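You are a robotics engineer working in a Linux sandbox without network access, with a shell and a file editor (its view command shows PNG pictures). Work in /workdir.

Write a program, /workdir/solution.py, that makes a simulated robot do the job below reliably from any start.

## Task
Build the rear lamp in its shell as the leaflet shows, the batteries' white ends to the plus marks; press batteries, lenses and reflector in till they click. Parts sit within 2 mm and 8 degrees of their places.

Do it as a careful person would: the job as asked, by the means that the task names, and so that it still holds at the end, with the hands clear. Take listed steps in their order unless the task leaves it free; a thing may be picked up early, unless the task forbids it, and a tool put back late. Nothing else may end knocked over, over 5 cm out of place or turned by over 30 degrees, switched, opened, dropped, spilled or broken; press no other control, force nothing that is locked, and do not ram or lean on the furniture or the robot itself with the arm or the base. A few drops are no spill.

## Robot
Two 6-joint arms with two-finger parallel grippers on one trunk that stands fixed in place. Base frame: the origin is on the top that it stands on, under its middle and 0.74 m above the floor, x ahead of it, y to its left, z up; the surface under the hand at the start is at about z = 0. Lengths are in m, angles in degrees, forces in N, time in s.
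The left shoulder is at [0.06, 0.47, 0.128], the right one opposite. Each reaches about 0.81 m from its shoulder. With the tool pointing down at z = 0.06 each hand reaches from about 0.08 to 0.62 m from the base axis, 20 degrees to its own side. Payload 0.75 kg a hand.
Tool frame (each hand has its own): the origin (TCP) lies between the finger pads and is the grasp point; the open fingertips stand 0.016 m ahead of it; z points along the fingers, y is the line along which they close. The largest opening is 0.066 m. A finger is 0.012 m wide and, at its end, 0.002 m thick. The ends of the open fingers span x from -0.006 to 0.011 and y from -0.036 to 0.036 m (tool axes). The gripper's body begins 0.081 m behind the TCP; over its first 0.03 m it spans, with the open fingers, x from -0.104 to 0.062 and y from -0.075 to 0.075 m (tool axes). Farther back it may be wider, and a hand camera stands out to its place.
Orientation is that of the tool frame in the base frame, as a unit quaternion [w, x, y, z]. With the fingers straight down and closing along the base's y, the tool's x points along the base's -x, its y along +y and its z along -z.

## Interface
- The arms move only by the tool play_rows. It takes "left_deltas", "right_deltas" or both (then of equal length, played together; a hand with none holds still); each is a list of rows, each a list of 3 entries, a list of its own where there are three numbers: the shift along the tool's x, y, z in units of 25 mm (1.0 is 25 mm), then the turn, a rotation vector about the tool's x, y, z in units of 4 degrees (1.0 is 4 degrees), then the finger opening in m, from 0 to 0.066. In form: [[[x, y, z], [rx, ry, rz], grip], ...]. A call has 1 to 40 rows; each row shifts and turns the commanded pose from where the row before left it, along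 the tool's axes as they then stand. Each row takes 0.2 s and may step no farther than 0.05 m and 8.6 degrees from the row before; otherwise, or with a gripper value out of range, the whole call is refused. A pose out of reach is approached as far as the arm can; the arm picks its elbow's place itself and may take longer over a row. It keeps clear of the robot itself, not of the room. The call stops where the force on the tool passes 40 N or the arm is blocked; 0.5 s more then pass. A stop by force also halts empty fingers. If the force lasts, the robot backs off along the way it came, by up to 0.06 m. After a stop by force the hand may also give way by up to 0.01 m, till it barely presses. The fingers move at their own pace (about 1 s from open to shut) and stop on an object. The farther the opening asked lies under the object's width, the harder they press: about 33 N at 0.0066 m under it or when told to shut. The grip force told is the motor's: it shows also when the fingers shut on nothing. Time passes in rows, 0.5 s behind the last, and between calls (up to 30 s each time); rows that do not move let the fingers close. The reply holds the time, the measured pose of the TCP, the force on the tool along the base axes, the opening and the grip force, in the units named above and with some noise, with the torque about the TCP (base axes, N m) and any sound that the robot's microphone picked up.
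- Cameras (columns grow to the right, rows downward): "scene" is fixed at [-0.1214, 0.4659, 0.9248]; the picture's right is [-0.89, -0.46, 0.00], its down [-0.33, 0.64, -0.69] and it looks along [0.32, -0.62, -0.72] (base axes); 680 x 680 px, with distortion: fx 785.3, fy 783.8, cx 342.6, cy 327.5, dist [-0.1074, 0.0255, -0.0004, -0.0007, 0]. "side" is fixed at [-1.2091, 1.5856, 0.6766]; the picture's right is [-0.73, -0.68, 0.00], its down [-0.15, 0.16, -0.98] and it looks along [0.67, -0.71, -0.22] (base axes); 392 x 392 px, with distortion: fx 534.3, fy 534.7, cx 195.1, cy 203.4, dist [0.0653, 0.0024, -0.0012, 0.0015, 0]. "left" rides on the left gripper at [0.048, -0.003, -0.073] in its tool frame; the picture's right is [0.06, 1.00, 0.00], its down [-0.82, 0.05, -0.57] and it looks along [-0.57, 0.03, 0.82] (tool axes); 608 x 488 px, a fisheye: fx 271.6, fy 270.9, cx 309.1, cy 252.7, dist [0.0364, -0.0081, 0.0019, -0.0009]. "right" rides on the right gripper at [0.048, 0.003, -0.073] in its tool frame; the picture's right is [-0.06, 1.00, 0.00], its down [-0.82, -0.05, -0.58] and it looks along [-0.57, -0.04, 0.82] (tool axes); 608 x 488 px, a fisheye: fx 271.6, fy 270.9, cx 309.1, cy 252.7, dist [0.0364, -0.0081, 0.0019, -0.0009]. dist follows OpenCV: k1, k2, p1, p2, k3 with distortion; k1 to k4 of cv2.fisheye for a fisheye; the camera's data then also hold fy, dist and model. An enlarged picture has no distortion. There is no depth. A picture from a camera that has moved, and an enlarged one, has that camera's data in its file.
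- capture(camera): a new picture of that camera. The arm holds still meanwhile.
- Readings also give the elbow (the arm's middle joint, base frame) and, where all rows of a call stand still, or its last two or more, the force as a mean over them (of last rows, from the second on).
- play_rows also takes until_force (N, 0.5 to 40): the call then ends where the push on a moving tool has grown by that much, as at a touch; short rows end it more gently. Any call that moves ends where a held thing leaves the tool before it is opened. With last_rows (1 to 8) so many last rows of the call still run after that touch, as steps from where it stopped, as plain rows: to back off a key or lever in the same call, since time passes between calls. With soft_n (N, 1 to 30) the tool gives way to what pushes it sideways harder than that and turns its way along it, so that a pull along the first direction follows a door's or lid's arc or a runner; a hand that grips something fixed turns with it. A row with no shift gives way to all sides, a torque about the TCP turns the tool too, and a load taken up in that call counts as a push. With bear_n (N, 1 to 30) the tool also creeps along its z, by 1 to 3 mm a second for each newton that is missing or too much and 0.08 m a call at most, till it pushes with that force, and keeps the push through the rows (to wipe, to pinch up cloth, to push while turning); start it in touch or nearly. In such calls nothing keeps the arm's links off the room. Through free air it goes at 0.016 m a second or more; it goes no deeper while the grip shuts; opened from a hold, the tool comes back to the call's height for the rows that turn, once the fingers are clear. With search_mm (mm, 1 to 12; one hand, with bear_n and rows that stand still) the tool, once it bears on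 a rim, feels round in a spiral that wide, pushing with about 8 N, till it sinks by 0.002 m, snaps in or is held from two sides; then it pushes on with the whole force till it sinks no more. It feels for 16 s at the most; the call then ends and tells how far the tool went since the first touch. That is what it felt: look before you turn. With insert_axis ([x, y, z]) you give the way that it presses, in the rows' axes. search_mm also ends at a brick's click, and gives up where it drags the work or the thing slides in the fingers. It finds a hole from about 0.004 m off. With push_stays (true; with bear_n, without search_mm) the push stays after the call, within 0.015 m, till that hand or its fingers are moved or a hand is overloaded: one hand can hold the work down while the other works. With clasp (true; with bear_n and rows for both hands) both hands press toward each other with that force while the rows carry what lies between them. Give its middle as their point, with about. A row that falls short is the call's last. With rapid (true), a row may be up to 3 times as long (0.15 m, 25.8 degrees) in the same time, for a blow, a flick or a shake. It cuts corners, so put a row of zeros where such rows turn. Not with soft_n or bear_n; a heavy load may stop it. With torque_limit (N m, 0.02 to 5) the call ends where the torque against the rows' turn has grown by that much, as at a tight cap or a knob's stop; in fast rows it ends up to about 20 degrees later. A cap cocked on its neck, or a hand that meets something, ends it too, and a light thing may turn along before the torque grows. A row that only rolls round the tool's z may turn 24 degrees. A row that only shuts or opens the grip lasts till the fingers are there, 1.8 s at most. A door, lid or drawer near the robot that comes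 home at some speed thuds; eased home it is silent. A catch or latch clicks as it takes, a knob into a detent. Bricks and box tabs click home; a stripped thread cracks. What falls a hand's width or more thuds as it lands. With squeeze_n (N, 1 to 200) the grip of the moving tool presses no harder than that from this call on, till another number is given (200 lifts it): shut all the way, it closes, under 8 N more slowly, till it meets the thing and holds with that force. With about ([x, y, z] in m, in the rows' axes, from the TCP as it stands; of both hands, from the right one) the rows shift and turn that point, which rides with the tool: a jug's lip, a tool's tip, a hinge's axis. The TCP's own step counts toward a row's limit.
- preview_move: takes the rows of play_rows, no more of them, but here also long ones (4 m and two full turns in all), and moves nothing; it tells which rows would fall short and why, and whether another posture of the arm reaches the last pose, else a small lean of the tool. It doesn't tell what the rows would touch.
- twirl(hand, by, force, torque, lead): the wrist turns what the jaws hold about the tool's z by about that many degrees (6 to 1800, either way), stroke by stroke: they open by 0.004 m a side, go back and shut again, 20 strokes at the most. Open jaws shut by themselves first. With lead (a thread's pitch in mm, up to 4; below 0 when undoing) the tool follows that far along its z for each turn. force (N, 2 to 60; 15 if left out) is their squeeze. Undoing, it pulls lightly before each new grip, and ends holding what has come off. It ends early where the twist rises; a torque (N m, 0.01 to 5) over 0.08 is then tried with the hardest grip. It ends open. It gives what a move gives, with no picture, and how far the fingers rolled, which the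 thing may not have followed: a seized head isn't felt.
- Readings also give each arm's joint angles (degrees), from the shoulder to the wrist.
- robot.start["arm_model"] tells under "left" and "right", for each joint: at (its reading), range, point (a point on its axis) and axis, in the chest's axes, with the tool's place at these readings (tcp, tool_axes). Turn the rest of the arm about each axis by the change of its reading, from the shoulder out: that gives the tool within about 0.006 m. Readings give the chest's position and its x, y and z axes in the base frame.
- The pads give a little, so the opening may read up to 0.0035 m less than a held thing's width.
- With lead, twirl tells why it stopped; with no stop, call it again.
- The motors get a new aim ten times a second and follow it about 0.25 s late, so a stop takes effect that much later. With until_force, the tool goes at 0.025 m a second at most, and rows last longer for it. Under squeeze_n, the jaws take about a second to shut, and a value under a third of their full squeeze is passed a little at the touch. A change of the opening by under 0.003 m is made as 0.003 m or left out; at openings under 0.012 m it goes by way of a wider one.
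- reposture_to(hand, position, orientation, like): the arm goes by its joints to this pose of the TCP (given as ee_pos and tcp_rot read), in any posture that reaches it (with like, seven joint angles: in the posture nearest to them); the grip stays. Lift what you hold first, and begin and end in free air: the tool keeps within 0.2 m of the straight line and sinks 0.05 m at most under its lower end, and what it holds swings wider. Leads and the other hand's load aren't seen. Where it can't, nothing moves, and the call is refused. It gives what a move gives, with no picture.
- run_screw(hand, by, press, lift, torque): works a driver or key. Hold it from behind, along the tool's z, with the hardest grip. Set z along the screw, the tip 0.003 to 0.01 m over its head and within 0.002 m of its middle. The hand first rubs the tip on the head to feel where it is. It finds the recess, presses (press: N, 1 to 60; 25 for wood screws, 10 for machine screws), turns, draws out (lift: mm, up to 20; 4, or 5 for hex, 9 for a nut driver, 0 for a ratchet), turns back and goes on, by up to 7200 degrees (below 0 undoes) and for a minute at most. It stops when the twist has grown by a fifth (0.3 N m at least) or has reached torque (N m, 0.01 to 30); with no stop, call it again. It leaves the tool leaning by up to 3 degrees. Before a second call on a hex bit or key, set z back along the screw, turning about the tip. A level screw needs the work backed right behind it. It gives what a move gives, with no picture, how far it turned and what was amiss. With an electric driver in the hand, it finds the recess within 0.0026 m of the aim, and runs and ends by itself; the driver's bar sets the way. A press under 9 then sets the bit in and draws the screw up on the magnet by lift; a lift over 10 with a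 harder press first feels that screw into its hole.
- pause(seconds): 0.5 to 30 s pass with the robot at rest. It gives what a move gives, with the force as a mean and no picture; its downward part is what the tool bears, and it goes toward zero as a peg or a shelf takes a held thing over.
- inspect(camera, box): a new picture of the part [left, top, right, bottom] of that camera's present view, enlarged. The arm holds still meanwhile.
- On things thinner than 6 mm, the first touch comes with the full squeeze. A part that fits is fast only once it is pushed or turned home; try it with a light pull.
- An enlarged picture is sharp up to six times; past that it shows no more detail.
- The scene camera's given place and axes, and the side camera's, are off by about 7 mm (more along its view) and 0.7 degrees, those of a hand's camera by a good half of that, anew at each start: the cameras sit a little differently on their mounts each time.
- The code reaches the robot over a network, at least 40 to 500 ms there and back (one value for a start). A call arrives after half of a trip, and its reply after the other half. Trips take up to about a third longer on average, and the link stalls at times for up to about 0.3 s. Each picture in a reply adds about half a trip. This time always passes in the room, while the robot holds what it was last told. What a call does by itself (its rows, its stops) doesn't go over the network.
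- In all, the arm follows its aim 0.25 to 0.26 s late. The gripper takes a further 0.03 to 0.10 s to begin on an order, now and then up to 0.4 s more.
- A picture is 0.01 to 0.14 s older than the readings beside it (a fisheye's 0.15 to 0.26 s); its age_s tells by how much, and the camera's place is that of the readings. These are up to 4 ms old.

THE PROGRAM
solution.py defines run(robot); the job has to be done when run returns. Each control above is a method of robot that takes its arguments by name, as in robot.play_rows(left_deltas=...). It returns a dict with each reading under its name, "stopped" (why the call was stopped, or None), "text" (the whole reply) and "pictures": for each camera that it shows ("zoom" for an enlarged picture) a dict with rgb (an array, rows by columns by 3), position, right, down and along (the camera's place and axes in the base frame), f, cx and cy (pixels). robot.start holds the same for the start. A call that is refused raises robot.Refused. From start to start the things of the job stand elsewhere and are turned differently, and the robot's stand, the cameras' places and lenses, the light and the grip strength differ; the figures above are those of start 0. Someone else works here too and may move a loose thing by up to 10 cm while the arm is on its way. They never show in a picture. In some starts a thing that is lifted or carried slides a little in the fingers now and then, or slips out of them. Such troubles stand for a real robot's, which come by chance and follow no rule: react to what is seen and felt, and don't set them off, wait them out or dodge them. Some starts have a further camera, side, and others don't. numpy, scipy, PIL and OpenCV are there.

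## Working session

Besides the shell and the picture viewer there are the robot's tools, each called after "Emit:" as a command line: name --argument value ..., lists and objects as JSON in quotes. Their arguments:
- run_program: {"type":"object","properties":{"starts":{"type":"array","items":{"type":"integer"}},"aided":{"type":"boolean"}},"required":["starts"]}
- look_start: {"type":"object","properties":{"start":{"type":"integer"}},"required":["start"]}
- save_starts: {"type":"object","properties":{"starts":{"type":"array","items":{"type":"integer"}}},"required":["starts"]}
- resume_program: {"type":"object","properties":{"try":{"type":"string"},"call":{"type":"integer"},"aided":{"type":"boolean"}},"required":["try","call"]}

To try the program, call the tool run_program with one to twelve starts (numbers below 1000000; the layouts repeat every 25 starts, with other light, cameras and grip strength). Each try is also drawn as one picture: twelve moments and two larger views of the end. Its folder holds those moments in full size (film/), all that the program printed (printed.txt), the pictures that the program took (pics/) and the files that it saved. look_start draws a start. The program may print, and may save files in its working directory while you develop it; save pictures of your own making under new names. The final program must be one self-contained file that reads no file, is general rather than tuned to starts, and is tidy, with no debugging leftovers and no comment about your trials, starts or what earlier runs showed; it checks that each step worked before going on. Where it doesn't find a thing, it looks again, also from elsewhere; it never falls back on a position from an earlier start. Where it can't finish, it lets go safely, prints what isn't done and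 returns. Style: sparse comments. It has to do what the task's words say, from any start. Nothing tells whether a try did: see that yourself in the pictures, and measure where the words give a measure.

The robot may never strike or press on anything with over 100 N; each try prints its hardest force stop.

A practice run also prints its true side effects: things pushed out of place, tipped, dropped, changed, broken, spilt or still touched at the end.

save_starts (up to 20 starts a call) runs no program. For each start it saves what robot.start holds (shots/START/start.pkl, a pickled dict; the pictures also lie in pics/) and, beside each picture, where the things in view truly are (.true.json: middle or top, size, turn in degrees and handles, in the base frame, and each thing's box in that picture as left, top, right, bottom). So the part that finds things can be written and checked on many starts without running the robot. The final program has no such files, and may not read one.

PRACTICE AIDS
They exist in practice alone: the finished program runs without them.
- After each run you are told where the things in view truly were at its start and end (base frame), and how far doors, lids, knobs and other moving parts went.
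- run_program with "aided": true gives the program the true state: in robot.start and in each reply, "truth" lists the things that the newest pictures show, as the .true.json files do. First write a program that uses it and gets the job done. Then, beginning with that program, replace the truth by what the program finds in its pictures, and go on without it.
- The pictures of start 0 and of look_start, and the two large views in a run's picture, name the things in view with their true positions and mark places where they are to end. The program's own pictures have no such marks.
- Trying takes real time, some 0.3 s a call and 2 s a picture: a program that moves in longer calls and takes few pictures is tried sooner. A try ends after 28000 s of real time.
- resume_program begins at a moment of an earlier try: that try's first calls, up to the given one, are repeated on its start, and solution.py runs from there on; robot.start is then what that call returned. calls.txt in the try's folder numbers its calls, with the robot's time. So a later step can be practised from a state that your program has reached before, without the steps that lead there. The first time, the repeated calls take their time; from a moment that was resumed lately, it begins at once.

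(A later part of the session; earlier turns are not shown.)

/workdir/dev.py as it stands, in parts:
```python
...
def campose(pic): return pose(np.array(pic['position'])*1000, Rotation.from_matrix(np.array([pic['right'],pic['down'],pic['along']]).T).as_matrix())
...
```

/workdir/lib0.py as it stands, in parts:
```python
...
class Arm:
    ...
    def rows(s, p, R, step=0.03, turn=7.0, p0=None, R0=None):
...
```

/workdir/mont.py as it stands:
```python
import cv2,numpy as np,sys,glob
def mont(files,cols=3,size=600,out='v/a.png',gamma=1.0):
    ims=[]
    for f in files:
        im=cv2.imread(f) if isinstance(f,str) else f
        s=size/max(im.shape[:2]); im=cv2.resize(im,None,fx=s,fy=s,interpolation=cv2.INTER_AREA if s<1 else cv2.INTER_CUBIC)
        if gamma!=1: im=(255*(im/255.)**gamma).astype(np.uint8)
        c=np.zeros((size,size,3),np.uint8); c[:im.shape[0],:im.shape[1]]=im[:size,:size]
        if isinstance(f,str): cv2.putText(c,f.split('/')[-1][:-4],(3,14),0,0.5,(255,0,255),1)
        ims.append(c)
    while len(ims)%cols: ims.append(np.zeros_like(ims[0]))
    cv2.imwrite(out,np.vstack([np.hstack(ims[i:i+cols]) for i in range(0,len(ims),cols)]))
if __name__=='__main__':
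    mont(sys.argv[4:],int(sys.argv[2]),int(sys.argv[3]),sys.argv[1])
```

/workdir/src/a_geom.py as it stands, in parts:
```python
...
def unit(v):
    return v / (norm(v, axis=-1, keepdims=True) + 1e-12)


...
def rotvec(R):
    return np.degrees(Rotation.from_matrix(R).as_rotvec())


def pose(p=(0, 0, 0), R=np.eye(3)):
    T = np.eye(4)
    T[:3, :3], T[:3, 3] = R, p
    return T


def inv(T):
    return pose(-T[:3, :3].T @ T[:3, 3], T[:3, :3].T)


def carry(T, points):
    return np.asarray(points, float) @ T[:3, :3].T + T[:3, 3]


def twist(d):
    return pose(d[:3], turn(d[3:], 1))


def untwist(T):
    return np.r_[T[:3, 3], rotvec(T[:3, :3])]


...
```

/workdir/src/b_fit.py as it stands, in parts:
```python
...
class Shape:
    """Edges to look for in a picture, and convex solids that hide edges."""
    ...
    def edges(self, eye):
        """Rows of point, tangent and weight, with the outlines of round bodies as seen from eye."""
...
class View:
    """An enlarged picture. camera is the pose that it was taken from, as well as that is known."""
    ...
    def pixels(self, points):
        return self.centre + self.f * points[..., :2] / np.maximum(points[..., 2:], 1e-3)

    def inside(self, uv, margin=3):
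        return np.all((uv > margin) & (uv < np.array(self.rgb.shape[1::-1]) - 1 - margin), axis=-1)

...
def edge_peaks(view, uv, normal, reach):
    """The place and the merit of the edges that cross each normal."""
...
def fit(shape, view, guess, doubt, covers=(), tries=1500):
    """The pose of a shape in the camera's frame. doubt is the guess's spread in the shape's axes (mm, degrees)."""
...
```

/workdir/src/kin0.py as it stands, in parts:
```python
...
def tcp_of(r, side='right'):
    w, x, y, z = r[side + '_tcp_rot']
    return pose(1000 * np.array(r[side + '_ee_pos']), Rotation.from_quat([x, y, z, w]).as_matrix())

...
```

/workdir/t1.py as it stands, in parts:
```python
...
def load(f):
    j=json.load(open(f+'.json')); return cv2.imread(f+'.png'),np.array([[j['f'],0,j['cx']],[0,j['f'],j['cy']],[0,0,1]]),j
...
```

```bash
cd /workdir; cat > t7.py <<'EOF'
exec(open('dev.py').read()); exec(open('src/kin0.py').read())
from scipy.optimize import least_squares
L=pickle.load(open('runs/006_start0/fing.pkl','rb'))
MOUNT=np.mean([inv(tcp_of(l[0]))@campose(l[1][0]) for l in L],0); print(np.round(MOUNT,4).tolist(), rotvec(MOUNT[:3,:3]))
MOUNT=pose(MOUNT[:3,3],Rotation.from_matrix(MOUNT[:3,:3]).as_matrix())
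V=lambda i,k:View(L[i][1][k])
# (view, side, name, uv); lower-case names lie on a line
obs=[((0,0),-1,'A',(125,121)),((0,0),-1,'B',(137,169)),((0,0),-1,'H',(91,204)),((0,0),1,'A',(500,94)),((0,0),1,'B',(492,146)),((0,0),1,'H',(542,173)),
((2,0),-1,'A',(239,112)),((2,0),-1,'B',(246,163)),((2,0),-1,'H',(221,197)),((2,0),1,'A',(381,101)),((2,0),1,'B',(380,153)),((2,0),1,'H',(407,184)),
((2,1),-1,'A',(142,121)),((2,1),-1,'B',(160,247)),((2,1),-1,'H',(100,330)),((2,1),-1,'O',(122,122)),((2,1),1,'A',(499,94)),((2,1),1,'B',(495,224)),((2,1),1,'H',(564,298)),((2,1),1,'O',(520,92)),
((3,1),-1,'A',(235,114)),((3,1),-1,'B',(248,242)),((3,1),-1,'H',(204,323)),((3,1),-1,'O',(215,115)),((3,1),1,'A',(405,101)),((3,1),1,'B',(407,230)),((3,1),1,'H',(457,306)),((3,1),1,'O',(425,99)),
((0,0),-1,'b',(0,585)),((0,0),-1,'b',(98,297)),((0,0),1,'b',(608,402)),((2,0),-1,'b',(169,608)),((2,0),1,'b',(509,608)),((3,1),-1,'b',(208,608)),((3,1),1,'b',(498,608)),((4,0),-1,'b',(289,608)),((4,0),1,'b',(394,608)),
((0,0),-1,'o',(0,156)),((0,0),1,'o',(608,109)),((2,0),-1,'o',(0,203)),((2,0),1,'o',(608,157)),((4,0),-1,'o',(66,228)),((4,0),1,'o',(567,198)),((3,1),-1,'o',(0,206)),((3,1),1,'o',(608,152)),
((2,0),-1,'a',(82,254)),((2,0),1,'a',(552,224)),((4,1),-1,'a',(186,440)),((4,1),1,'a',(470,420)),((3,1),-1,'a',(0,400)),((0,0),-1,'a',(0,196))]
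views={k:V(*k) for k,*_ in obs}
def parts(x):
    T=inv(MOUNT)@twist(np.r_[x[:3],x[3],0,x[4]])
    P=dict(A=np.array([6,x[5],16]),B=x[6:9],H=x[9:12],O=x[12:15]); P.update(a=np.r_[x[15:17],-24],b=np.r_[x[17:19],-24],o=np.r_[x[19:21],-24]); return T,P
def res(x):
    T,P=parts(x); r=[]
    for k,s,n,uv in obs:
        w=L[k[0]][0]['right_width']*1000; f=lambda p:views[k].pixels(carry(T,(p+[0,w/2,0])*[1,s,1]))
        if n.isupper(): r+=list(f(P[n])-uv)
        else:
            a,b=f(P[n.upper()]),f(P[n]); d=unit(b-a); e=uv-a; r.append((d[0]*e[1]-d[1]*e[0])*(0.3 if n=='a' else 1))
    return np.array(r)
x=np.r_[0,0,0,0,0,-1,-6,-1,16,0,0,5,6,1,16,25,4,-15,4,25,20.]
s=least_squares(res,x,loss='soft_l1'); print(s.x[:5],parts(s.x)[1],s.fun.std(),abs(s.fun).max())
pickle.dump((MOUNT,parts(s.x)),open('fingpar.pkl','wb'))
EOF
python3 t7.py
```

```text
[[-0.059, -0.8156, -0.5756, 47.4059], [0.9983, -0.0472, -0.0354, 3.3257], [0.0017, -0.5767, 0.817, -72.4847], [0.0, 0.0, 0.0, 1.0]] [-26.89 -28.68  90.11]
[ 6.36  2.69 -1.02  0.39 -0.79] {'A': array([ 6.  , -0.13, 16.  ]), 'B': array([-3.76, -0.21, 15.63]), 'H': array([ 0.01,  1.63, -2.09]), 'O': array([ 6.15,  1.26, 15.81]), 'a': array([ 15.19,   2.88, -24.  ]), 'b': array([-17.29,   3.55, -24.  ]), 'o': array([ 15.38,  15.35, -24.  ])} 1.446645641497492 4.744714838059898
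```

```bash
cd /workdir; cat > t8.py <<'EOF'
exec(open('dev.py').read()); exec(open('src/kin0.py').read())
from scipy.optimize import least_squares
MOUNT,(T0,P)=pickle.load(open('fingpar.pkl','rb'))
o=np.array([1.12,0,16]); T0=T0@pose(o)
def shape(x,w,solid=False):
    s=Shape(1.5)
    for k in (-1,1):
        m=lambda p:(np.array(p,float)+[0,w/2,0])*[1,k,1]
        A,B,O=m((x[0],x[1],0)),m((-x[0],x[2],x[3])),m((x[0]+0.1,x[4],x[5]))
        for a,b,n in ((A,B,8),(B,m((x[6],x[7],-40)),22),(O,m((x[8],x[9],-40)),22),(A,O,1)):
            s.parts.append(np.c_[a+np.outer((np.arange(n)+.5)/n,b-a),np.tile(unit(b-a),(n,1)),[1]*n])
    return s
x=np.array([4.88,-0.13,-0.2,-0.37,1.26,-0.19,-18.4,3.55,14.26,15.35])
data=[]
for si,s in enumerate((0,2)):
    L=pickle.load(open(f'runs/006_start{s}/fing.pkl','rb'))
    f=fit(shape(x,66.1),View(L[0][1][0]),T0,(4,4,4,.5,.5,.5)); print(untwist(inv(T0)@f.T),f.score,f.spread)
    data+=[(si,l[0]['right_width']*1000,View(p),f.T) for l in L[:4] for p in l[1]]
z=np.r_[x,np.zeros(12)]
for it in range(5):
    ob=[]
    for si,w,v,T in data:
        Tn=T@twist(z[10+6*si:16+6*si]); rows=shape(z,w).edges(None); uv=v.pixels(carry(Tn,rows[:,:3])); t=v.pixels(carry(Tn,rows[:,:3]+.1*rows[:,3:6]))-uv; n=unit(t)[:,::-1]*[1,-1]
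        pl,me=edge_peaks(v,uv,n,8); k=(me*np.exp(-.5*(pl/4)**2)).argmax(1); i=np.arange(len(k)); ok=v.inside(uv)&(me[i,k]>0.6)
        ob.append((ok,uv+n*pl[i,k][:,None],n))
    def res(z): return np.concatenate([(((v.pixels(carry(T@twist(z[10+6*si:16+6*si]),shape(z,w).edges(None)[:,:3]))-p)*n).sum(1))[ok] for (si,w,v,T),(ok,p,n) in zip(data,ob)]+[z[10:]*np.tile([.01,.01,.01,3,3,3],2)])
    s=least_squares(res,z,loss='soft_l1',f_scale=0.5); z=s.x; print(z,np.median(abs(s.fun)))
for si,w,v,T in data:
    Tn=T@twist(z[10+6*si:16+6*si]); f=fit(shape(z,w),v,Tn,(2,2,2,.4,.4,.4)); print(si,w,untwist(inv(Tn)@f.T),round(f.score,2),f.count)
for si in (0,-1): print(untwist(MOUNT@data[si][3]@twist(z[10+6*data[si][0]:16+6*data[si][0]])))
EOF
python3 t8.py
```

```text
[ 0.01 -0.1   0.03 -0.06  0.44  0.07] 0.8814740600484076 [0.06 0.03 0.09 0.11 0.14 0.09]
[-2.54 -5.64  3.1  -0.16  0.82  1.02] 0.8351161285429413 [0.06 0.04 0.1  0.12 0.14 0.09]
[  5.73  -0.09  -0.19  -0.38   4.5   -7.94 -19.89   3.8   12.53  18.41   0.89   0.01  -0.16  -0.02  -0.16  -0.02   1.01   0.12  -0.28   0.16   0.11   0.22] 0.2502321938212026
[  5.27  -0.08  -0.19  -0.47   3.85  -4.7  -19.48   3.81  12.65  19.42   0.45   0.02  -0.1   -0.06  -0.15  -0.02   0.57   0.12  -0.24   0.19   0.16   0.27] 0.23884697046096326
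[  5.18  -0.09  -0.19  -0.41   3.43  -3.73 -19.41   3.82  12.76  19.43   0.37   0.01  -0.15  -0.06  -0.13  -0.03   0.47   0.12  -0.29   0.19   0.15   0.26] 0.23245766700007414
[  5.16  -0.09  -0.2   -0.46   3.34  -3.57 -19.39   3.82  12.77  19.43   0.35   0.02  -0.12  -0.07  -0.13  -0.03   0.46   0.12  -0.27   0.18   0.15   0.26] 0.24187309157077366
[  5.15  -0.09  -0.2   -0.47   3.32  -3.54 -19.4    3.83  12.76  19.45   0.35   0.02  -0.12  -0.07  -0.13  -0.03   0.46   0.12  -0.27   0.18   0.15   0.25] 0.23969003941834888
0 66.10000000000001 [-0.03 -0.01  0.15  0.04 -0.    0.03] 0.88 80
0 66.10000000000001 [0. 0. 0. 0. 0. 0.] 0.0 0
0 44.8 [ 0.24 -0.02 -0.59 -0.01 -0.04 -0.01] 0.88 92
0 44.8 [ 0.01 -0.04 -0.   -0.01 -0.01  0.02] 0.93 12
0 25.1 [ 0.02 -0.03 -0.01 -0.06  0.01 -0.05] 0.84 105
0 25.1 [-0.08  0.03  0.26 -0.12 -0.01 -0.07] 0.84 57
0 12.200000000000001 [-0.09 -0.04  0.18  0.   -0.02 -0.04] 0.85 106
0 12.200000000000001 [-0.36  0.02  0.93 -0.14  0.04 -0.11] 0.79 70
1 66.0 [-0.05 -0.07  0.12 -0.01 -0.02 -0.03] 0.9 83
1 66.0 [0. 0. 0. 0. 0. 0.] 0.0 0
1 45.0 [-0.02 -0.05  0.06 -0.01  0.   -0.06] 0.87 95
1 45.0 [ 0.19 -0.05 -0.29 -0.03  0.01  0.1 ] 0.92 18
1 25.0 [ 0.04 -0.04 -0.13 -0.04 -0.01 -0.1 ] 0.85 105
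1 25.0 [ 0.03  0.02 -0.11 -0.02 -0.06 -0.02] 0.87 59
1 12.0 [ 0.26 -0.01 -0.67 -0.02 -0.   -0.08] 0.84 106
1 12.0 [ 0.19  0.05 -0.59 -0.02 -0.1  -0.01] 0.82 70
[ 7.84  2.48 14.89  0.27  0.31 -0.75]
[ 5.32 -2.93 17.77  0.41  0.96  0.49]
```

```bash
cd /workdir; ls; ls src runs; wc -l src/*.py *.py; cat src/a_geom.py
```

```text
dev.py
e1.py
fingpar.pkl
kin.pkl
lib0.py
mont.py
pics
runs
shellpar.pkl
shots
solution.py
src
start0
t1.py
t2.py
t3.py
t4.py
t5.py
t6.py
t7.py
t8.py
v
runs:
002_start0
003_start0
004_start0
004_start1
004_start2
005_start0
005_start1
005_start2
006_start0
006_start2
007_start2
008_start2

src:
a_geom.py
b_fit.py
kin0.py
   71 src/a_geom.py
  183 src/b_fit.py
   55 src/kin0.py
   45 dev.py
   21 e1.py
   66 lib0.py
   14 mont.py
  147 solution.py
   19 t1.py
   33 t2.py
   15 t3.py
   14 t4.py
   39 t5.py
   10 t6.py
   29 t7.py
   30 t8.py
  791 total
"""Builds the rear lamp with the right arm, guided by its hand camera. Lengths are in mm."""
import cv2
import numpy as np
from scipy import ndimage
from scipy.spatial import ConvexHull
from scipy.spatial.transform import Rotation

X, Y, Z = np.eye(3)
norm = np.linalg.norm


# ---------------------------------------------------------------- poses

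def unit(v):
    return v / (norm(v, axis=-1, keepdims=True) + 1e-12)


def turn(axis, degrees):
    return Rotation.from_rotvec(np.radians(degrees) * np.asarray(axis, float)).as_matrix()


def rotvec(R):
    return np.degrees(Rotation.from_matrix(R).as_rotvec())


def pose(p=(0, 0, 0), R=np.eye(3)):
    T = np.eye(4)
    T[:3, :3], T[:3, 3] = R, p
    return T


def inv(T):
    return pose(-T[:3, :3].T @ T[:3, 3], T[:3, :3].T)


def carry(T, points):
    return np.asarray(points, float) @ T[:3, :3].T + T[:3, 3]


def twist(d):
    return pose(d[:3], turn(d[3:], 1))


def untwist(T):
    return np.r_[T[:3, 3], rotvec(T[:3, :3])]


def shifted(T, d):
    return pose(T[:3, 3] + d, T[:3, :3])


def hand_down(yaw, pitch=0.0):
    """Fingers down; a positive pitch lowers the hand camera, a negative one the bracket opposite."""
    return turn(Z, yaw) @ np.diag([-1.0, 1, -1]) @ turn(Y, -pitch)


def heading(v):
    return np.degrees(np.arctan2(v[1], v[0]))


def angle(a, b):
    return np.degrees(np.arccos(np.clip(unit(a) @ unit(b), -1, 1)))


def swing(a, b):
    """The least rotation that takes direction a to direction b."""
    return turn(unit(np.cross(a, b)), angle(a, b))


def wrap(degrees):
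    return (degrees + 180) % 360 - 180
```

```bash
cd /workdir; cat src/b_fit.py; cat src/kin0.py
```

```text
# ---------------------------------------------------------------- edge models and their fit to a picture

class Shape:
    """Edges to look for in a picture, and convex solids that hide edges."""

    def __init__(self, step):
        self.step, self.parts, self.rounds, self.solids = step, [], [], []

    def line(self, a, b, weight=1.0):
        a, b = np.array(a, float), np.array(b, float)
        n = max(1, round(norm(b - a) / self.step))
        self.parts.append(np.c_[a + np.outer((np.arange(n) + 0.5) / n, b - a), np.tile(unit(b - a), (n, 1)), [weight] * n])

    def loop(self, corners, weight=1.0):
        for a, b in zip(corners, np.roll(corners, -1, 0)):
            self.line(a, b, weight)

    def rect(self, x0, x1, y0, y1, z, weight=1.0):
        self.loop([(x0, y0, z), (x1, y0, z), (x1, y1, z), (x0, y1, z)], weight)

    def circle(self, centre, r, weight=1.0, start=0, span=360):
        n = max(round(span / 30), round(np.radians(span) * r / self.step))
        t = np.radians(start + span * (np.arange(n) + 0.5) / n)
        out = np.c_[np.cos(t), np.sin(t), 0 * t]
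        self.parts.append(np.c_[centre + r * out, np.cross(Z, out), [weight] * n])

    def hull(self, corners):
        planes = np.unique(ConvexHull(corners).equations.round(6), axis=0)
        self.solids.append(planes)

    def block(self, x0, x1, y0, y1, z0, z1):
        (x0, x1), (y0, y1) = sorted((x0, x1)), sorted((y0, y1))
        self.solids.append(np.c_[np.r_[np.eye(3), -np.eye(3)], [-x1, -y1, -z1, x0, y0, z0]])

    def box(self, x0, x1, y0, y1, z0, z1, top=1.0, sides=1.0, foot=1.0):
        self.block(x0, x1, y0, y1, z0, z1)
        self.rect(x0, x1, y0, y1, z1, top)
        self.rect(x0, x1, y0, y1, z0, foot)
        for x in (x0, x1):
            for y in (y0, y1):
                self.line((x, y, z0), (x, y, z1), sides)

    def cylinder(self, x, y, r, z0, z1, weight=1.0):
        self.rounds.append((x, y, r, z0, z1, weight))
        t = np.radians(np.arange(0, 360, 18))
        k = r * np.cos(np.radians(9))
        side = np.c_[np.cos(t), np.sin(t), 0 * t, -k - x * np.cos(t) - y * np.sin(t)]
        self.solids.append(np.r_[side, [(0, 0, 1, -z1), (0, 0, -1, z0)]])

    def edges(self, eye):
        """Rows of point, tangent and weight, with the outlines of round bodies as seen from eye."""
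        rims = Shape(self.step)
        for x, y, r, z0, z1, weight in self.rounds:
            far = np.hypot(eye[0] - x, eye[1] - y)
            if far > r:
                for t in np.arctan2(eye[1] - y, eye[0] - x) + np.array([1, -1]) * np.arccos(r / far):
                    rims.line((x + r * np.cos(t), y + r * np.sin(t), z0), (x + r * np.cos(t), y + r * np.sin(t), z1), weight)
        rows = np.concatenate(self.parts + rims.parts)
        return rows[rows[:, 6] != 0]

    def hides(self, points, eye, grow=-0.04):
        hidden = np.zeros(len(points), bool)
        for planes in self.solids:
            here = points @ planes[:, :3].T + planes[:, 3] - grow
            rate = (planes[:, :3] @ eye + planes[:, 3] - grow) - here
            cross = -here / np.where(abs(rate) < 1e-9, 1e-9, rate)
            enter = np.where(rate < 0, cross, 0).max(1)
            leave = np.where(rate >= 0, cross, 1).min(1)
            hidden |= np.maximum(enter, 0) < np.minimum(leave, 1)
        return hidden


class View:
    """An enlarged picture. camera is the pose that it was taken from, as well as that is known."""

    def __init__(self, picture, camera=None):
        self.rgb, self.f = picture['rgb'], float(picture['f'])
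        self.centre = np.array([picture['cx'], picture['cy']], float)
        self.camera = camera
        level = np.log(self.rgb.astype(np.float32) + 25)
        level = cv2.GaussianBlur(level, (0, 0), 1.0)
        self.slopes = [cv2.Sobel(level, cv2.CV_32F, *d, scale=1 / 8) for d in ((1, 0), (0, 1))]

    def pixels(self, points):
        return self.centre + self.f * points[..., :2] / np.maximum(points[..., 2:], 1e-3)

    def inside(self, uv, margin=3):
        return np.all((uv > margin) & (uv < np.array(self.rgb.shape[1::-1]) - 1 - margin), axis=-1)

    def across(self, uv, normal, reach):
        """Edge strength along each normal, from -reach to reach pixels."""
        steps = np.arange(-reach, reach + 1)
        along = normal[:, ::-1] * [1, -1]
        gx = gy = 0
        for side in (-1.5, 0, 1.5):
            at = ((uv + side * along)[:, None] + steps[:, None] * normal[:, None]).astype(np.float32)
            gx, gy = (total + cv2.remap(s, at[..., 0], at[..., 1], cv2.INTER_LINEAR) / 3
                      for total, s in zip((gx, gy), self.slopes))
        nx, ny = normal.T[..., None, None]
        return norm(gx * nx + gy * ny, axis=2), norm(gx * ny - gy * nx, axis=2)


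def visible_edges(shape, T, view, covers):
    """The edges of a shape at T (camera frame) that are in the picture, and how each moves across with T."""
    eye = inv(T)[:3, 3]
    rows = shape.edges(eye)
    points = carry(T, rows[:, :3])
    keep = (points[:, 2] > 5) & view.inside(view.pixels(points))
    rows, points = rows[keep], points[keep]
    keep = ~shape.hides(rows[:, :3], eye)
    for cover, where, grow in covers:
        back = inv(where)
        keep &= ~cover.hides(carry(back, points), back[:3, 3], grow)
    rows, points = rows[keep], points[keep]
    uv = view.pixels(points)
    tangent = view.pixels(points + 0.1 * rows[:, 3:6] @ T[:3, :3].T) - uv
    normal = unit(tangent)[:, ::-1] * [1, -1]
    weight = rows[:, 6] * np.minimum(1, norm(tangent, axis=1) * points[:, 2] / (0.1 * view.f))
    pull = np.c_[normal * view.f, -(normal * (uv - view.centre)).sum(1)] / points[:, 2:] @ T[:3, :3]
    return uv, normal, weight, np.c_[pull, np.radians(np.cross(rows[:, :3], pull))]


def edge_peaks(view, uv, normal, reach):
    """The place and the merit of the edges that cross each normal."""
    g, askew = view.across(uv, normal, reach + 1)
    before, mid, after = g[:, :-2], g[:, 1:-1], g[:, 2:]
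    clean = np.maximum(mid - 0.7 * askew[:, 1:-1] - 0.004, 0)
    merit = np.where((mid > before) & (mid >= after), clean / (clean + 0.025), 0)
    place = np.arange(-reach, reach + 1) + np.clip(0.5 * (before - after) / np.minimum(before - 2 * mid + after, -1e-9), -1, 1)
    best = np.argsort(-merit, axis=1)[:, :max(3, reach // 3)]
    return np.take_along_axis(place, best, 1), np.take_along_axis(merit, best, 1)


def settle(place, merit, weight, J, d, pull, centre, widths):
    """Anneals the pose steps d (one a row) onto the edge peaks; pull and centre are the prior."""
    for width in widths:
        gap = place - (d @ J.T)[..., None]
        like = merit * np.exp(-0.5 * (gap / width) ** 2)
        share = like / (like.sum(2, keepdims=True) + 0.15)
        w = share.sum(2) * weight / width ** 2
        H = np.einsum('kn,ni,nj->kij', w, J, J, optimize=True) + np.diag(pull)
        push = ((share * gap).sum(2) * weight / width ** 2) @ J + pull * (centre - d)
        d = d + np.linalg.solve(H, push[..., None])[..., 0]
    gap = place - (d @ J.T)[..., None]
    return d, (merit * np.exp(-0.5 * (gap / widths[-1]) ** 2)).max(2) @ weight, H


class Fit:
    def __init__(self, T, score=0.0, count=0, spread=np.full(6, np.inf)):
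        self.T, self.score, self.count, self.spread = T, score, count, spread


def fit(shape, view, guess, doubt, covers=(), tries=1500):
    """The pose of a shape in the camera's frame. doubt is the guess's spread in the shape's axes (mm, degrees)."""
    doubt = np.asarray(doubt, float)
    pull, T, rng = 4 / doubt ** 2, guess, np.random.default_rng(0)
    for stage in range(3):
        uv, normal, weight, J = visible_edges(shape, T, view, covers)
        if len(uv) < 12:
            return Fit(guess)
        centre = untwist(inv(T) @ guess)
        if stage == 0:
            reach = int(np.clip(2.5 * np.percentile(norm(J * doubt, axis=1), 75), 6, 70))
            place, merit = edge_peaks(view, uv, normal, reach)
            blur = max(1.5, reach / 14)
            table = (merit[..., None] * np.exp(-0.5 * ((np.arange(-reach - 1, reach + 2) - place[..., None]) / blur) ** 2)).max(1)
            table[:, [0, -1]] = 0
            d = rng.normal(size=(tries, 6)) * doubt * rng.uniform(0.2, 1.2, (tries, 1))
            for spread in (0.3, 0.12, 0):
                at = np.clip(np.rint(d @ J.T).astype(int) + reach + 1, 0, 2 * reach + 2)
                d = d[np.argsort(-(table[np.arange(len(J)), at] @ weight))[:30]]
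                if spread:
                    d = np.r_[d, np.repeat(d, tries // 60, 0) + rng.normal(size=(30 * (tries // 60), 6)) * doubt * spread]
            d, widths = d[::3], np.geomspace(1.3 * blur, 1.2, 7)
        else:
            place, merit = edge_peaks(view, uv, normal, 6)
            d, widths = np.zeros((1, 6)), (1.6, 1.2, 1.0, 0.9, 0.9)
        d, score, H = settle(place, merit, weight, J, d, pull, centre, widths)
        best = np.argmax(score - 0.25 * ((d - centre) ** 2 * pull).sum(1))
        T = T @ twist(d[best])
    return Fit(T, score[best] / weight.sum(), len(uv), np.sqrt(np.diag(np.linalg.inv(H[best]))))

class Chain:
    """The arm's joints as the robot's model gives them."""

    def __init__(self, start, side):
        model = start['arm_model'][side]
        self.used = [j for j, (lo, hi) in enumerate(model['range']) if hi > lo]
        chest = np.array(start['chest position'])
        self.axes = unit(np.array(model['axis'])[self.used])
        self.points = 1000 * (np.array(model['point'])[self.used] + chest)
        self.at, self.limits = np.array(model['at'])[self.used], np.array(model['range'])[self.used]
        self.tool = pose(1000 * (np.array(model['tcp']) + chest), Rotation.from_matrix(np.array(model['tool_axes']).T).as_matrix())

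    def forward(self, q):
        turns = Rotation.from_rotvec(self.axes * np.radians(q - self.at)[:, None]).as_matrix()
        T, axes, points = np.eye(4), np.empty((6, 3)), np.empty((6, 3))
        for j, (R, p) in enumerate(zip(turns, self.points)):
            axes[j], points[j] = T[:3, :3] @ self.axes[j], T[:3, :3] @ p + T[:3, 3]
            T = T @ pose(p - R @ p, R)
        T = T @ self.tool
        return T, np.r_[np.radians(np.cross(axes, T[:3, 3] - points)).T, axes.T]

    def solve(self, T, q):
        for _ in range(25):
            now, J = self.forward(q)
            miss = np.r_[T[:3, 3] - now[:3, 3], rotvec(T[:3, :3] @ now[:3, :3].T)]
            if abs(miss).max() < 0.005:
                return q
            step = np.linalg.solve(J.T @ J + 1e-4 * np.eye(6), J.T @ miss)
            q = q + step * min(1, 25 / abs(step).max())
        return None

def tcp_of(r, side='right'):
    w, x, y, z = r[side + '_tcp_rot']
    return pose(1000 * np.array(r[side + '_ee_pos']), Rotation.from_quat([x, y, z, w]).as_matrix())

class A0:
    def __init__(s, robot):
        s.robot = robot; s.ch = Chain(robot.start, 'right'); s.take(robot.start); s.cmd = s.T.copy(); s.grip = 0.066
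    def take(s, r):
        s.r = r; s.T = tcp_of(r); s.qr = np.array(r['right_joint angles'])[s.ch.used]
        T, J = s.ch.forward(s.qr); w = np.r_[[1 / 0.05] * 3, [1 / 0.04] * 3]
        miss = np.r_[s.T[:3, 3] - T[:3, 3], rotvec(s.T[:3, :3] @ T[:3, :3].T)]
        A = J * w[:, None]; s.q = s.qr + np.linalg.solve(A.T @ A + np.eye(6) / 0.03**2, A.T @ (miss * w))
        return r
    def through(s, Ts, **k):
        rows = []
        for T in Ts:
            d = untwist(inv(s.cmd) @ T); rows.append([(d[:3] / 25).tolist(), (d[3:] / 4).tolist(), s.grip]); s.cmd = T
        for i in range(0, len(rows), 40): r = s.take(s.robot.play_rows(right_deltas=rows[i:i + 40], **k))
        return r
    def go(s, T, step=30, **k):
        rv = rotvec(T[:3, :3] @ s.cmd[:3, :3].T); d = T[:3, 3] - s.cmd[:3, 3]
        n = int(max(1, np.ceil(norm(d) / step), np.ceil(norm(rv) / 7)))
        return s.through([pose(s.cmd[:3, 3] + d * i / n, turn(rv, i / n) @ s.cmd[:3, :3]) for i in range(1, n + 1)], **k)
```

```bash
cd /workdir; cat dev.py mont.py t2.py; cat t5.py; cat t8.py
```

```text
import pickle, json, glob, time, sys
exec(open('/workdir/src/a_geom.py').read()); exec(open('/workdir/src/b_fit.py').read())
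from mont import mont
np.set_printoptions(precision=2, suppress=True, linewidth=170)
def campose(pic): return pose(np.array(pic['position'])*1000, Rotation.from_matrix(np.array([pic['right'],pic['down'],pic['along']]).T).as_matrix())
def loadpic(f):
    j=json.load(open(f[:-4]+'.json')); j['rgb']=cv2.imread(f)[...,::-1].copy(); return j
def overlay(view, items, scale=2, gamma=0.6, covers=()):
    im=(255*(view.rgb[...,::-1]/255.)**gamma).astype(np.uint8)
    im=cv2.resize(im,None,fx=scale,fy=scale,interpolation=cv2.INTER_CUBIC)
    for k,it in enumerate(items):
        uv,n,w,J=visible_edges(it[0],it[1],view,it[2] if len(it)>2 else covers)
        for p in uv: cv2.circle(im,tuple(np.rint(((p+0.5)*scale-0.5)*16).astype(int)),int(16*1.1),[(0,255,255),(255,0,255),(255,255,0),(0,255,0)][k%4],-1,cv2.LINE_AA,4)
    return im
def refine(make, par, free, views, Ts, doubt, covers=None, iters=6, width=1.2, verbose=True):
    """bundle adjustment of shape parameters and poses"""
    par=dict(par); Ts=list(Ts)
    for it in range(iters):
        sh=make(par); k=len(free); A=np.eye(k)*0.5; b=np.zeros(k); sc=[]
        pert=[make({**par,n:par[n]+0.002}) for n in free]
        for i,v in enumerate(views):
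            cov=covers[i] if covers else ()
            f=fit(sh,v,Ts[i],doubt,cov,tries=120); Ts[i]=T=f.T; sc.append(f.score)
            eye=inv(T)[:3,3]; rows=sh.edges(eye); uv,n,w,J=visible_edges(sh,T,v,cov)
            if len(uv)<12: continue
            alluv=v.pixels(carry(T,rows[:,:3]))
            from scipy.spatial import cKDTree
            idx=cKDTree(alluv).query(uv)[1]
            Jp=[]
            for s in pert:
                r2=s.edges(eye)
                Jp.append(((v.pixels(carry(T,r2[idx,:3]))-uv)*n).sum(1)/0.002 if len(r2)==len(rows) else np.zeros(len(uv)))
            Jp=np.array(Jp).T
            place,merit=edge_peaks(v,uv,n,9)
            wd=max(width,3.0-0.6*it)
            like=merit*np.exp(-0.5*(place/wd)**2); share=like/(like.sum(1,keepdims=True)+0.15)
            ww=share.sum(1)*w; r=(share*place).sum(1)*w
            Hpp=J.T@(J*ww[:,None])+np.diag(1/np.array(doubt,float)**2)*0.2; Hpq=J.T@(Jp*ww[:,None])
            A+=Jp.T@(Jp*ww[:,None])-Hpq.T@np.linalg.solve(Hpp,Hpq); b+=Jp.T@r-Hpq.T@np.linalg.solve(Hpp,J.T@r)
        d=np.linalg.solve(A,b)
        for n_,x in zip(free,d): par[n_]+=x
        if verbose: print(it,'score',np.mean(sc).round(3),'step',abs(d).max().round(3))
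    sd=np.sqrt(np.diag(np.linalg.inv(A)))
    print(', '.join(f'{n}={par[n]:.2f}({s:.2f})' for n,s in zip(free,sd)))
    return par,Ts
import cv2,numpy as np,sys,glob
def mont(files,cols=3,size=600,out='v/a.png',gamma=1.0):
    ims=[]
    for f in files:
        im=cv2.imread(f) if isinstance(f,str) else f
        s=size/max(im.shape[:2]); im=cv2.resize(im,None,fx=s,fy=s,interpolation=cv2.INTER_AREA if s<1 else cv2.INTER_CUBIC)
        if gamma!=1: im=(255*(im/255.)**gamma).astype(np.uint8)
        c=np.zeros((size,size,3),np.uint8); c[:im.shape[0],:im.shape[1]]=im[:size,:size]
        if isinstance(f,str): cv2.putText(c,f.split('/')[-1][:-4],(3,14),0,0.5,(255,0,255),1)
        ims.append(c)
    while len(ims)%cols: ims.append(np.zeros_like(ims[0]))
    cv2.imwrite(out,np.vstack([np.hstack(ims[i:i+cols]) for i in range(0,len(ims),cols)]))
if __name__=='__main__':
    mont(sys.argv[4:],int(sys.argv[2]),int(sys.argv[3]),sys.argv[1])
exec(open('dev.py').read())
par=dict(H=8,W=29,L=68,r=4,px0=1.6,px1=26.2,py=54.8,sy0=58,sy1=64.6,sx=19.8,fl=2,bh=6,bx=41,by=80.5,bx0=29.3,by0=68.4,bi=43.5,bj=11,cx=-14,cw=4,cy=48,ct=2.4,ch=15,cm=1.5,pa=-36,pb=42,pr=3.5,ph=6,pX=14)
def make(p):
    globals().update({'_'+k:v for k,v in p.items()})
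    s=Shape(2.5)
    for i in (-1,1):
        s.line((i*_W,-_L+_r,_H),(i*_W,_L-_r,_H)); s.line((-_W+_r,i*_L,_H),(_W-_r,i*_L,_H))
        s.line((i*_W,-_bi,0),(i*_W,_bi,0)); s.line((-_bj,i*_L,0),(_bj,i*_L,0))
        s.rect(i*_px0,i*_px1,-_py,_py,_H); s.rect(-_sx,_sx,i*_sy0,i*_sy1,_H)
        s.rect(i*_px0,i*_px1,-_py,_py,_fl,0.3)
        s.block(i*_px1,i*_W,-_L+2,_L-2,0,_H); s.block(-_W+2,_W-2,i*_sy1,i*_L,0,_H); s.block(-_W,_W,i*_py,i*_sy0,0,_H)
        for j in (-1,1):
            s.circle((i*(_W-_r),j*(_L-_r),_H),_r,1,{(1,1):0,(-1,1):90,(-1,-1):180,(1,-1):270}[i,j],90)
            c=[(_bx0,_bi),(_bx,_bi),(_bx,_by),(_bj,_by),(_bj,_by0)]
            c=[(i*x,j*y) for x,y in c]
            for a,b in zip(c,c[1:]):
                s.line((*a,_bh),(*b,_bh)); s.line((*a,0),(*b,0),0.5)
            for a in c: s.line((*a,0),(*a,_bh),0.5)
            s.block(i*_bx0,i*_bx,j*_bi,j*_by,0,_bh); s.block(i*_bj,i*_bx,j*_by0,j*_by,0,_bh)
        s.box(_cx-_cw,_cx+_cw,i*_cy-_ct/2,i*_cy+_ct/2,_fl,_ch,1,0,0)
    s.box(_cx-_cw,_cx+_cw,-_cm,_cm,_fl,_ch,1,0,0)
    s.block(-_px0,_px0,-_py,_py,0,_H); s.block(-_W,_W,-_L+2,_L-2,0,_fl)
    for y in (_pa,_pb): s.circle((_pX,y,_ph),_pr,0.5)
    return s
if __name__=='__main__':
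    st,log=pickle.load(open('runs/004_start0/shellviews.pkl','rb'))
    W=pose((330,-210,4))
    sh=make(par); ims=[]
    for i in (8,9,10,16,17,25):
        pic=log[i][1]; v=View(pic); g=inv(campose(pic))@W
        t=time.time(); f=fit(sh,v,g,(7,7,5,3,3,3),tries=3000); print(f.score,f.count,untwist(inv(g)@f.T),time.time()-t)
        ims.append(overlay(v,[(sh,f.T)],1))
    mont(ims,3,608)
exec(open('dev.py').read())
out=pickle.load(open('kin.pkl','rb'))
J6=[0,1,3,4,5,6]
def chain(m,chest,q):
    T=pose(np.array(chest)*1000); ax=[];pt=[]
    for j in J6:
        a=unit(np.array(m['axis'][j])); p=np.array(m['point'][j])*1000
        ax.append(T[:3,:3]@a); pt.append(carry(T,p))
        R=turn(a,q[j]-m['at'][j]); T=T@pose(p-R@p,R)
    return T@pose(np.array(m['tcp'])*1000,Rotation.from_matrix(np.array(m['tool_axes']).T).as_matrix()),np.array(ax),np.array(pt)
for s,(m,chest,rows) in out.items():
    rows=[r for r in rows if r['score']>0.59]
    A=[];b=[]
    fk=np.array([untwist(inv(r['Tr'])@chain(m,chest,r['q'])[0]) for r in rows]); print('fk err',fk.mean(0),fk.std(0))
    for r in rows:
        T,ax,pt=chain(m,chest,r['q']); c=carry(r['C'],[0,0,140.]); ct=carry(r['Ct'],[0,0,140.])
        e=np.r_[ct-c,rotvec(r['Ct'][:3,:3]@r['C'][:3,:3].T)]
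        Jq=np.r_[np.radians(np.cross(ax,c-pt)).T,ax.T]
        Rc=r['C'][:3,:3]
        JX=np.c_[np.r_[Rc,np.zeros((3,3))],np.r_[np.radians(np.cross(Rc.T,c-r['C'][:3,3])).T,Rc]]
        JB=np.c_[np.r_[np.eye(3),np.zeros((3,3))],np.r_[np.radians(np.cross(np.eye(3),c-[330,-210,0])).T,np.eye(3)]]
        # gravity torques
        ms=[(1,(pt[1]+pt[2])/2,0.8),(2,(pt[2]+pt[4])/2,0.75),(5,carry(T,[-8,0,-120]),0.9)]
        tau=np.array([sum(np.cross(p-pt[j],[0,0,-9.81*mm])@ax[j] for k,p,mm in ms if k>=j)/1000 for j in range(6)])
        dqc=np.linalg.solve(Jq,np.r_[(r['cmd'][:3,3]-r['Tr'][:3,3])+np.radians(np.cross(rotvec(r['cmd'][:3,:3]@r['Tr'][:3,:3].T),c-r['Tr'][:3,3])),rotvec(r['cmd'][:3,:3]@r['Tr'][:3,:3].T)])
        r.update(Jq=Jq,JX=JX,JB=JB,tau=tau,e=e,dqc=dqc,qq=np.radians(r['q'][J6]))
    wt=np.r_[1,1,1,3,3,3]
    def tryfit(name,f):
        A=np.concatenate([f(r)*wt[:,None] for r in rows]); b=np.concatenate([r['e']*wt for r in rows])
        x=np.linalg.solve(A.T@A+np.eye(A.shape[1])*0.003,A.T@b); res=((b-A@x).reshape(-1,6)/wt)
        print(s,name,'res',res.std(0),'\n    x',x); return res
    tryfit('X+q',lambda r:np.c_[r['JX'],r['Jq']])
    tryfit('X+q+B',lambda r:np.c_[r['JX'],r['Jq'],r['JB']])
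    tryfit('X+q+tau',lambda r:np.c_[r['JX'],r['Jq'],r['Jq']*r['tau']])
    res=tryfit('X+q+tau+sgn',lambda r:np.c_[r['JX'],r['Jq'],r['Jq']*r['tau'],r['Jq']*np.tanh(r['tau']/0.05)])
    res=tryfit('X+q+tau+sgn+dqc',lambda r:np.c_[r['JX'],r['Jq'],r['Jq']*r['tau'],r['Jq']*np.tanh(r['tau']/0.05),r['Jq']*r['dqc']])
    res=tryfit('X+q+tau+sgn+B',lambda r:np.c_[r['JX'],r['Jq'],r['Jq']*r['tau'],r['Jq']*np.tanh(r['tau']/0.05),r['JB']])
    if s==0:
        for r,e in zip(rows,res): print(r['tau'],r['dqc'],np.linalg.solve(r['Jq'],e))
exec(open('dev.py').read()); exec(open('src/kin0.py').read())
from scipy.optimize import least_squares
MOUNT,(T0,P)=pickle.load(open('fingpar.pkl','rb'))
o=np.array([1.12,0,16]); T0=T0@pose(o)
def shape(x,w,solid=False):
    s=Shape(1.5)
    for k in (-1,1):
        m=lambda p:(np.array(p,float)+[0,w/2,0])*[1,k,1]
        A,B,O=m((x[0],x[1],0)),m((-x[0],x[2],x[3])),m((x[0]+0.1,x[4],x[5]))
        for a,b,n in ((A,B,8),(B,m((x[6],x[7],-40)),22),(O,m((x[8],x[9],-40)),22),(A,O,1)):
            s.parts.append(np.c_[a+np.outer((np.arange(n)+.5)/n,b-a),np.tile(unit(b-a),(n,1)),[1]*n])
    return s
x=np.array([4.88,-0.13,-0.2,-0.37,1.26,-0.19,-18.4,3.55,14.26,15.35])
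data=[]
for si,s in enumerate((0,2)):
    L=pickle.load(open(f'runs/006_start{s}/fing.pkl','rb'))
    f=fit(shape(x,66.1),View(L[0][1][0]),T0,(4,4,4,.5,.5,.5)); print(untwist(inv(T0)@f.T),f.score,f.spread)
    data+=[(si,l[0]['right_width']*1000,View(p),f.T) for l in L[:4] for p in l[1]]
z=np.r_[x,np.zeros(12)]
for it in range(5):
    ob=[]
    for si,w,v,T in data:
        Tn=T@twist(z[10+6*si:16+6*si]); rows=shape(z,w).edges(None); uv=v.pixels(carry(Tn,rows[:,:3])); t=v.pixels(carry(Tn,rows[:,:3]+.1*rows[:,3:6]))-uv; n=unit(t)[:,::-1]*[1,-1]
        pl,me=edge_peaks(v,uv,n,8); k=(me*np.exp(-.5*(pl/4)**2)).argmax(1); i=np.arange(len(k)); ok=v.inside(uv)&(me[i,k]>0.6)
        ob.append((ok,uv+n*pl[i,k][:,None],n))
    def res(z): return np.concatenate([(((v.pixels(carry(T@twist(z[10+6*si:16+6*si]),shape(z,w).edges(None)[:,:3]))-p)*n).sum(1))[ok] for (si,w,v,T),(ok,p,n) in zip(data,ob)]+[z[10:]*np.tile([.01,.01,.01,3,3,3],2)])
    s=least_squares(res,z,loss='soft_l1',f_scale=0.5); z=s.x; print(z,np.median(abs(s.fun)))
for si,w,v,T in data:
    Tn=T@twist(z[10+6*si:16+6*si]); f=fit(shape(z,w),v,Tn,(2,2,2,.4,.4,.4)); print(si,w,untwist(inv(Tn)@f.T),round(f.score,2),f.count)
for si in (0,-1): print(untwist(MOUNT@data[si][3]@twist(z[10+6*data[si][0]:16+6*data[si][0]])))
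```

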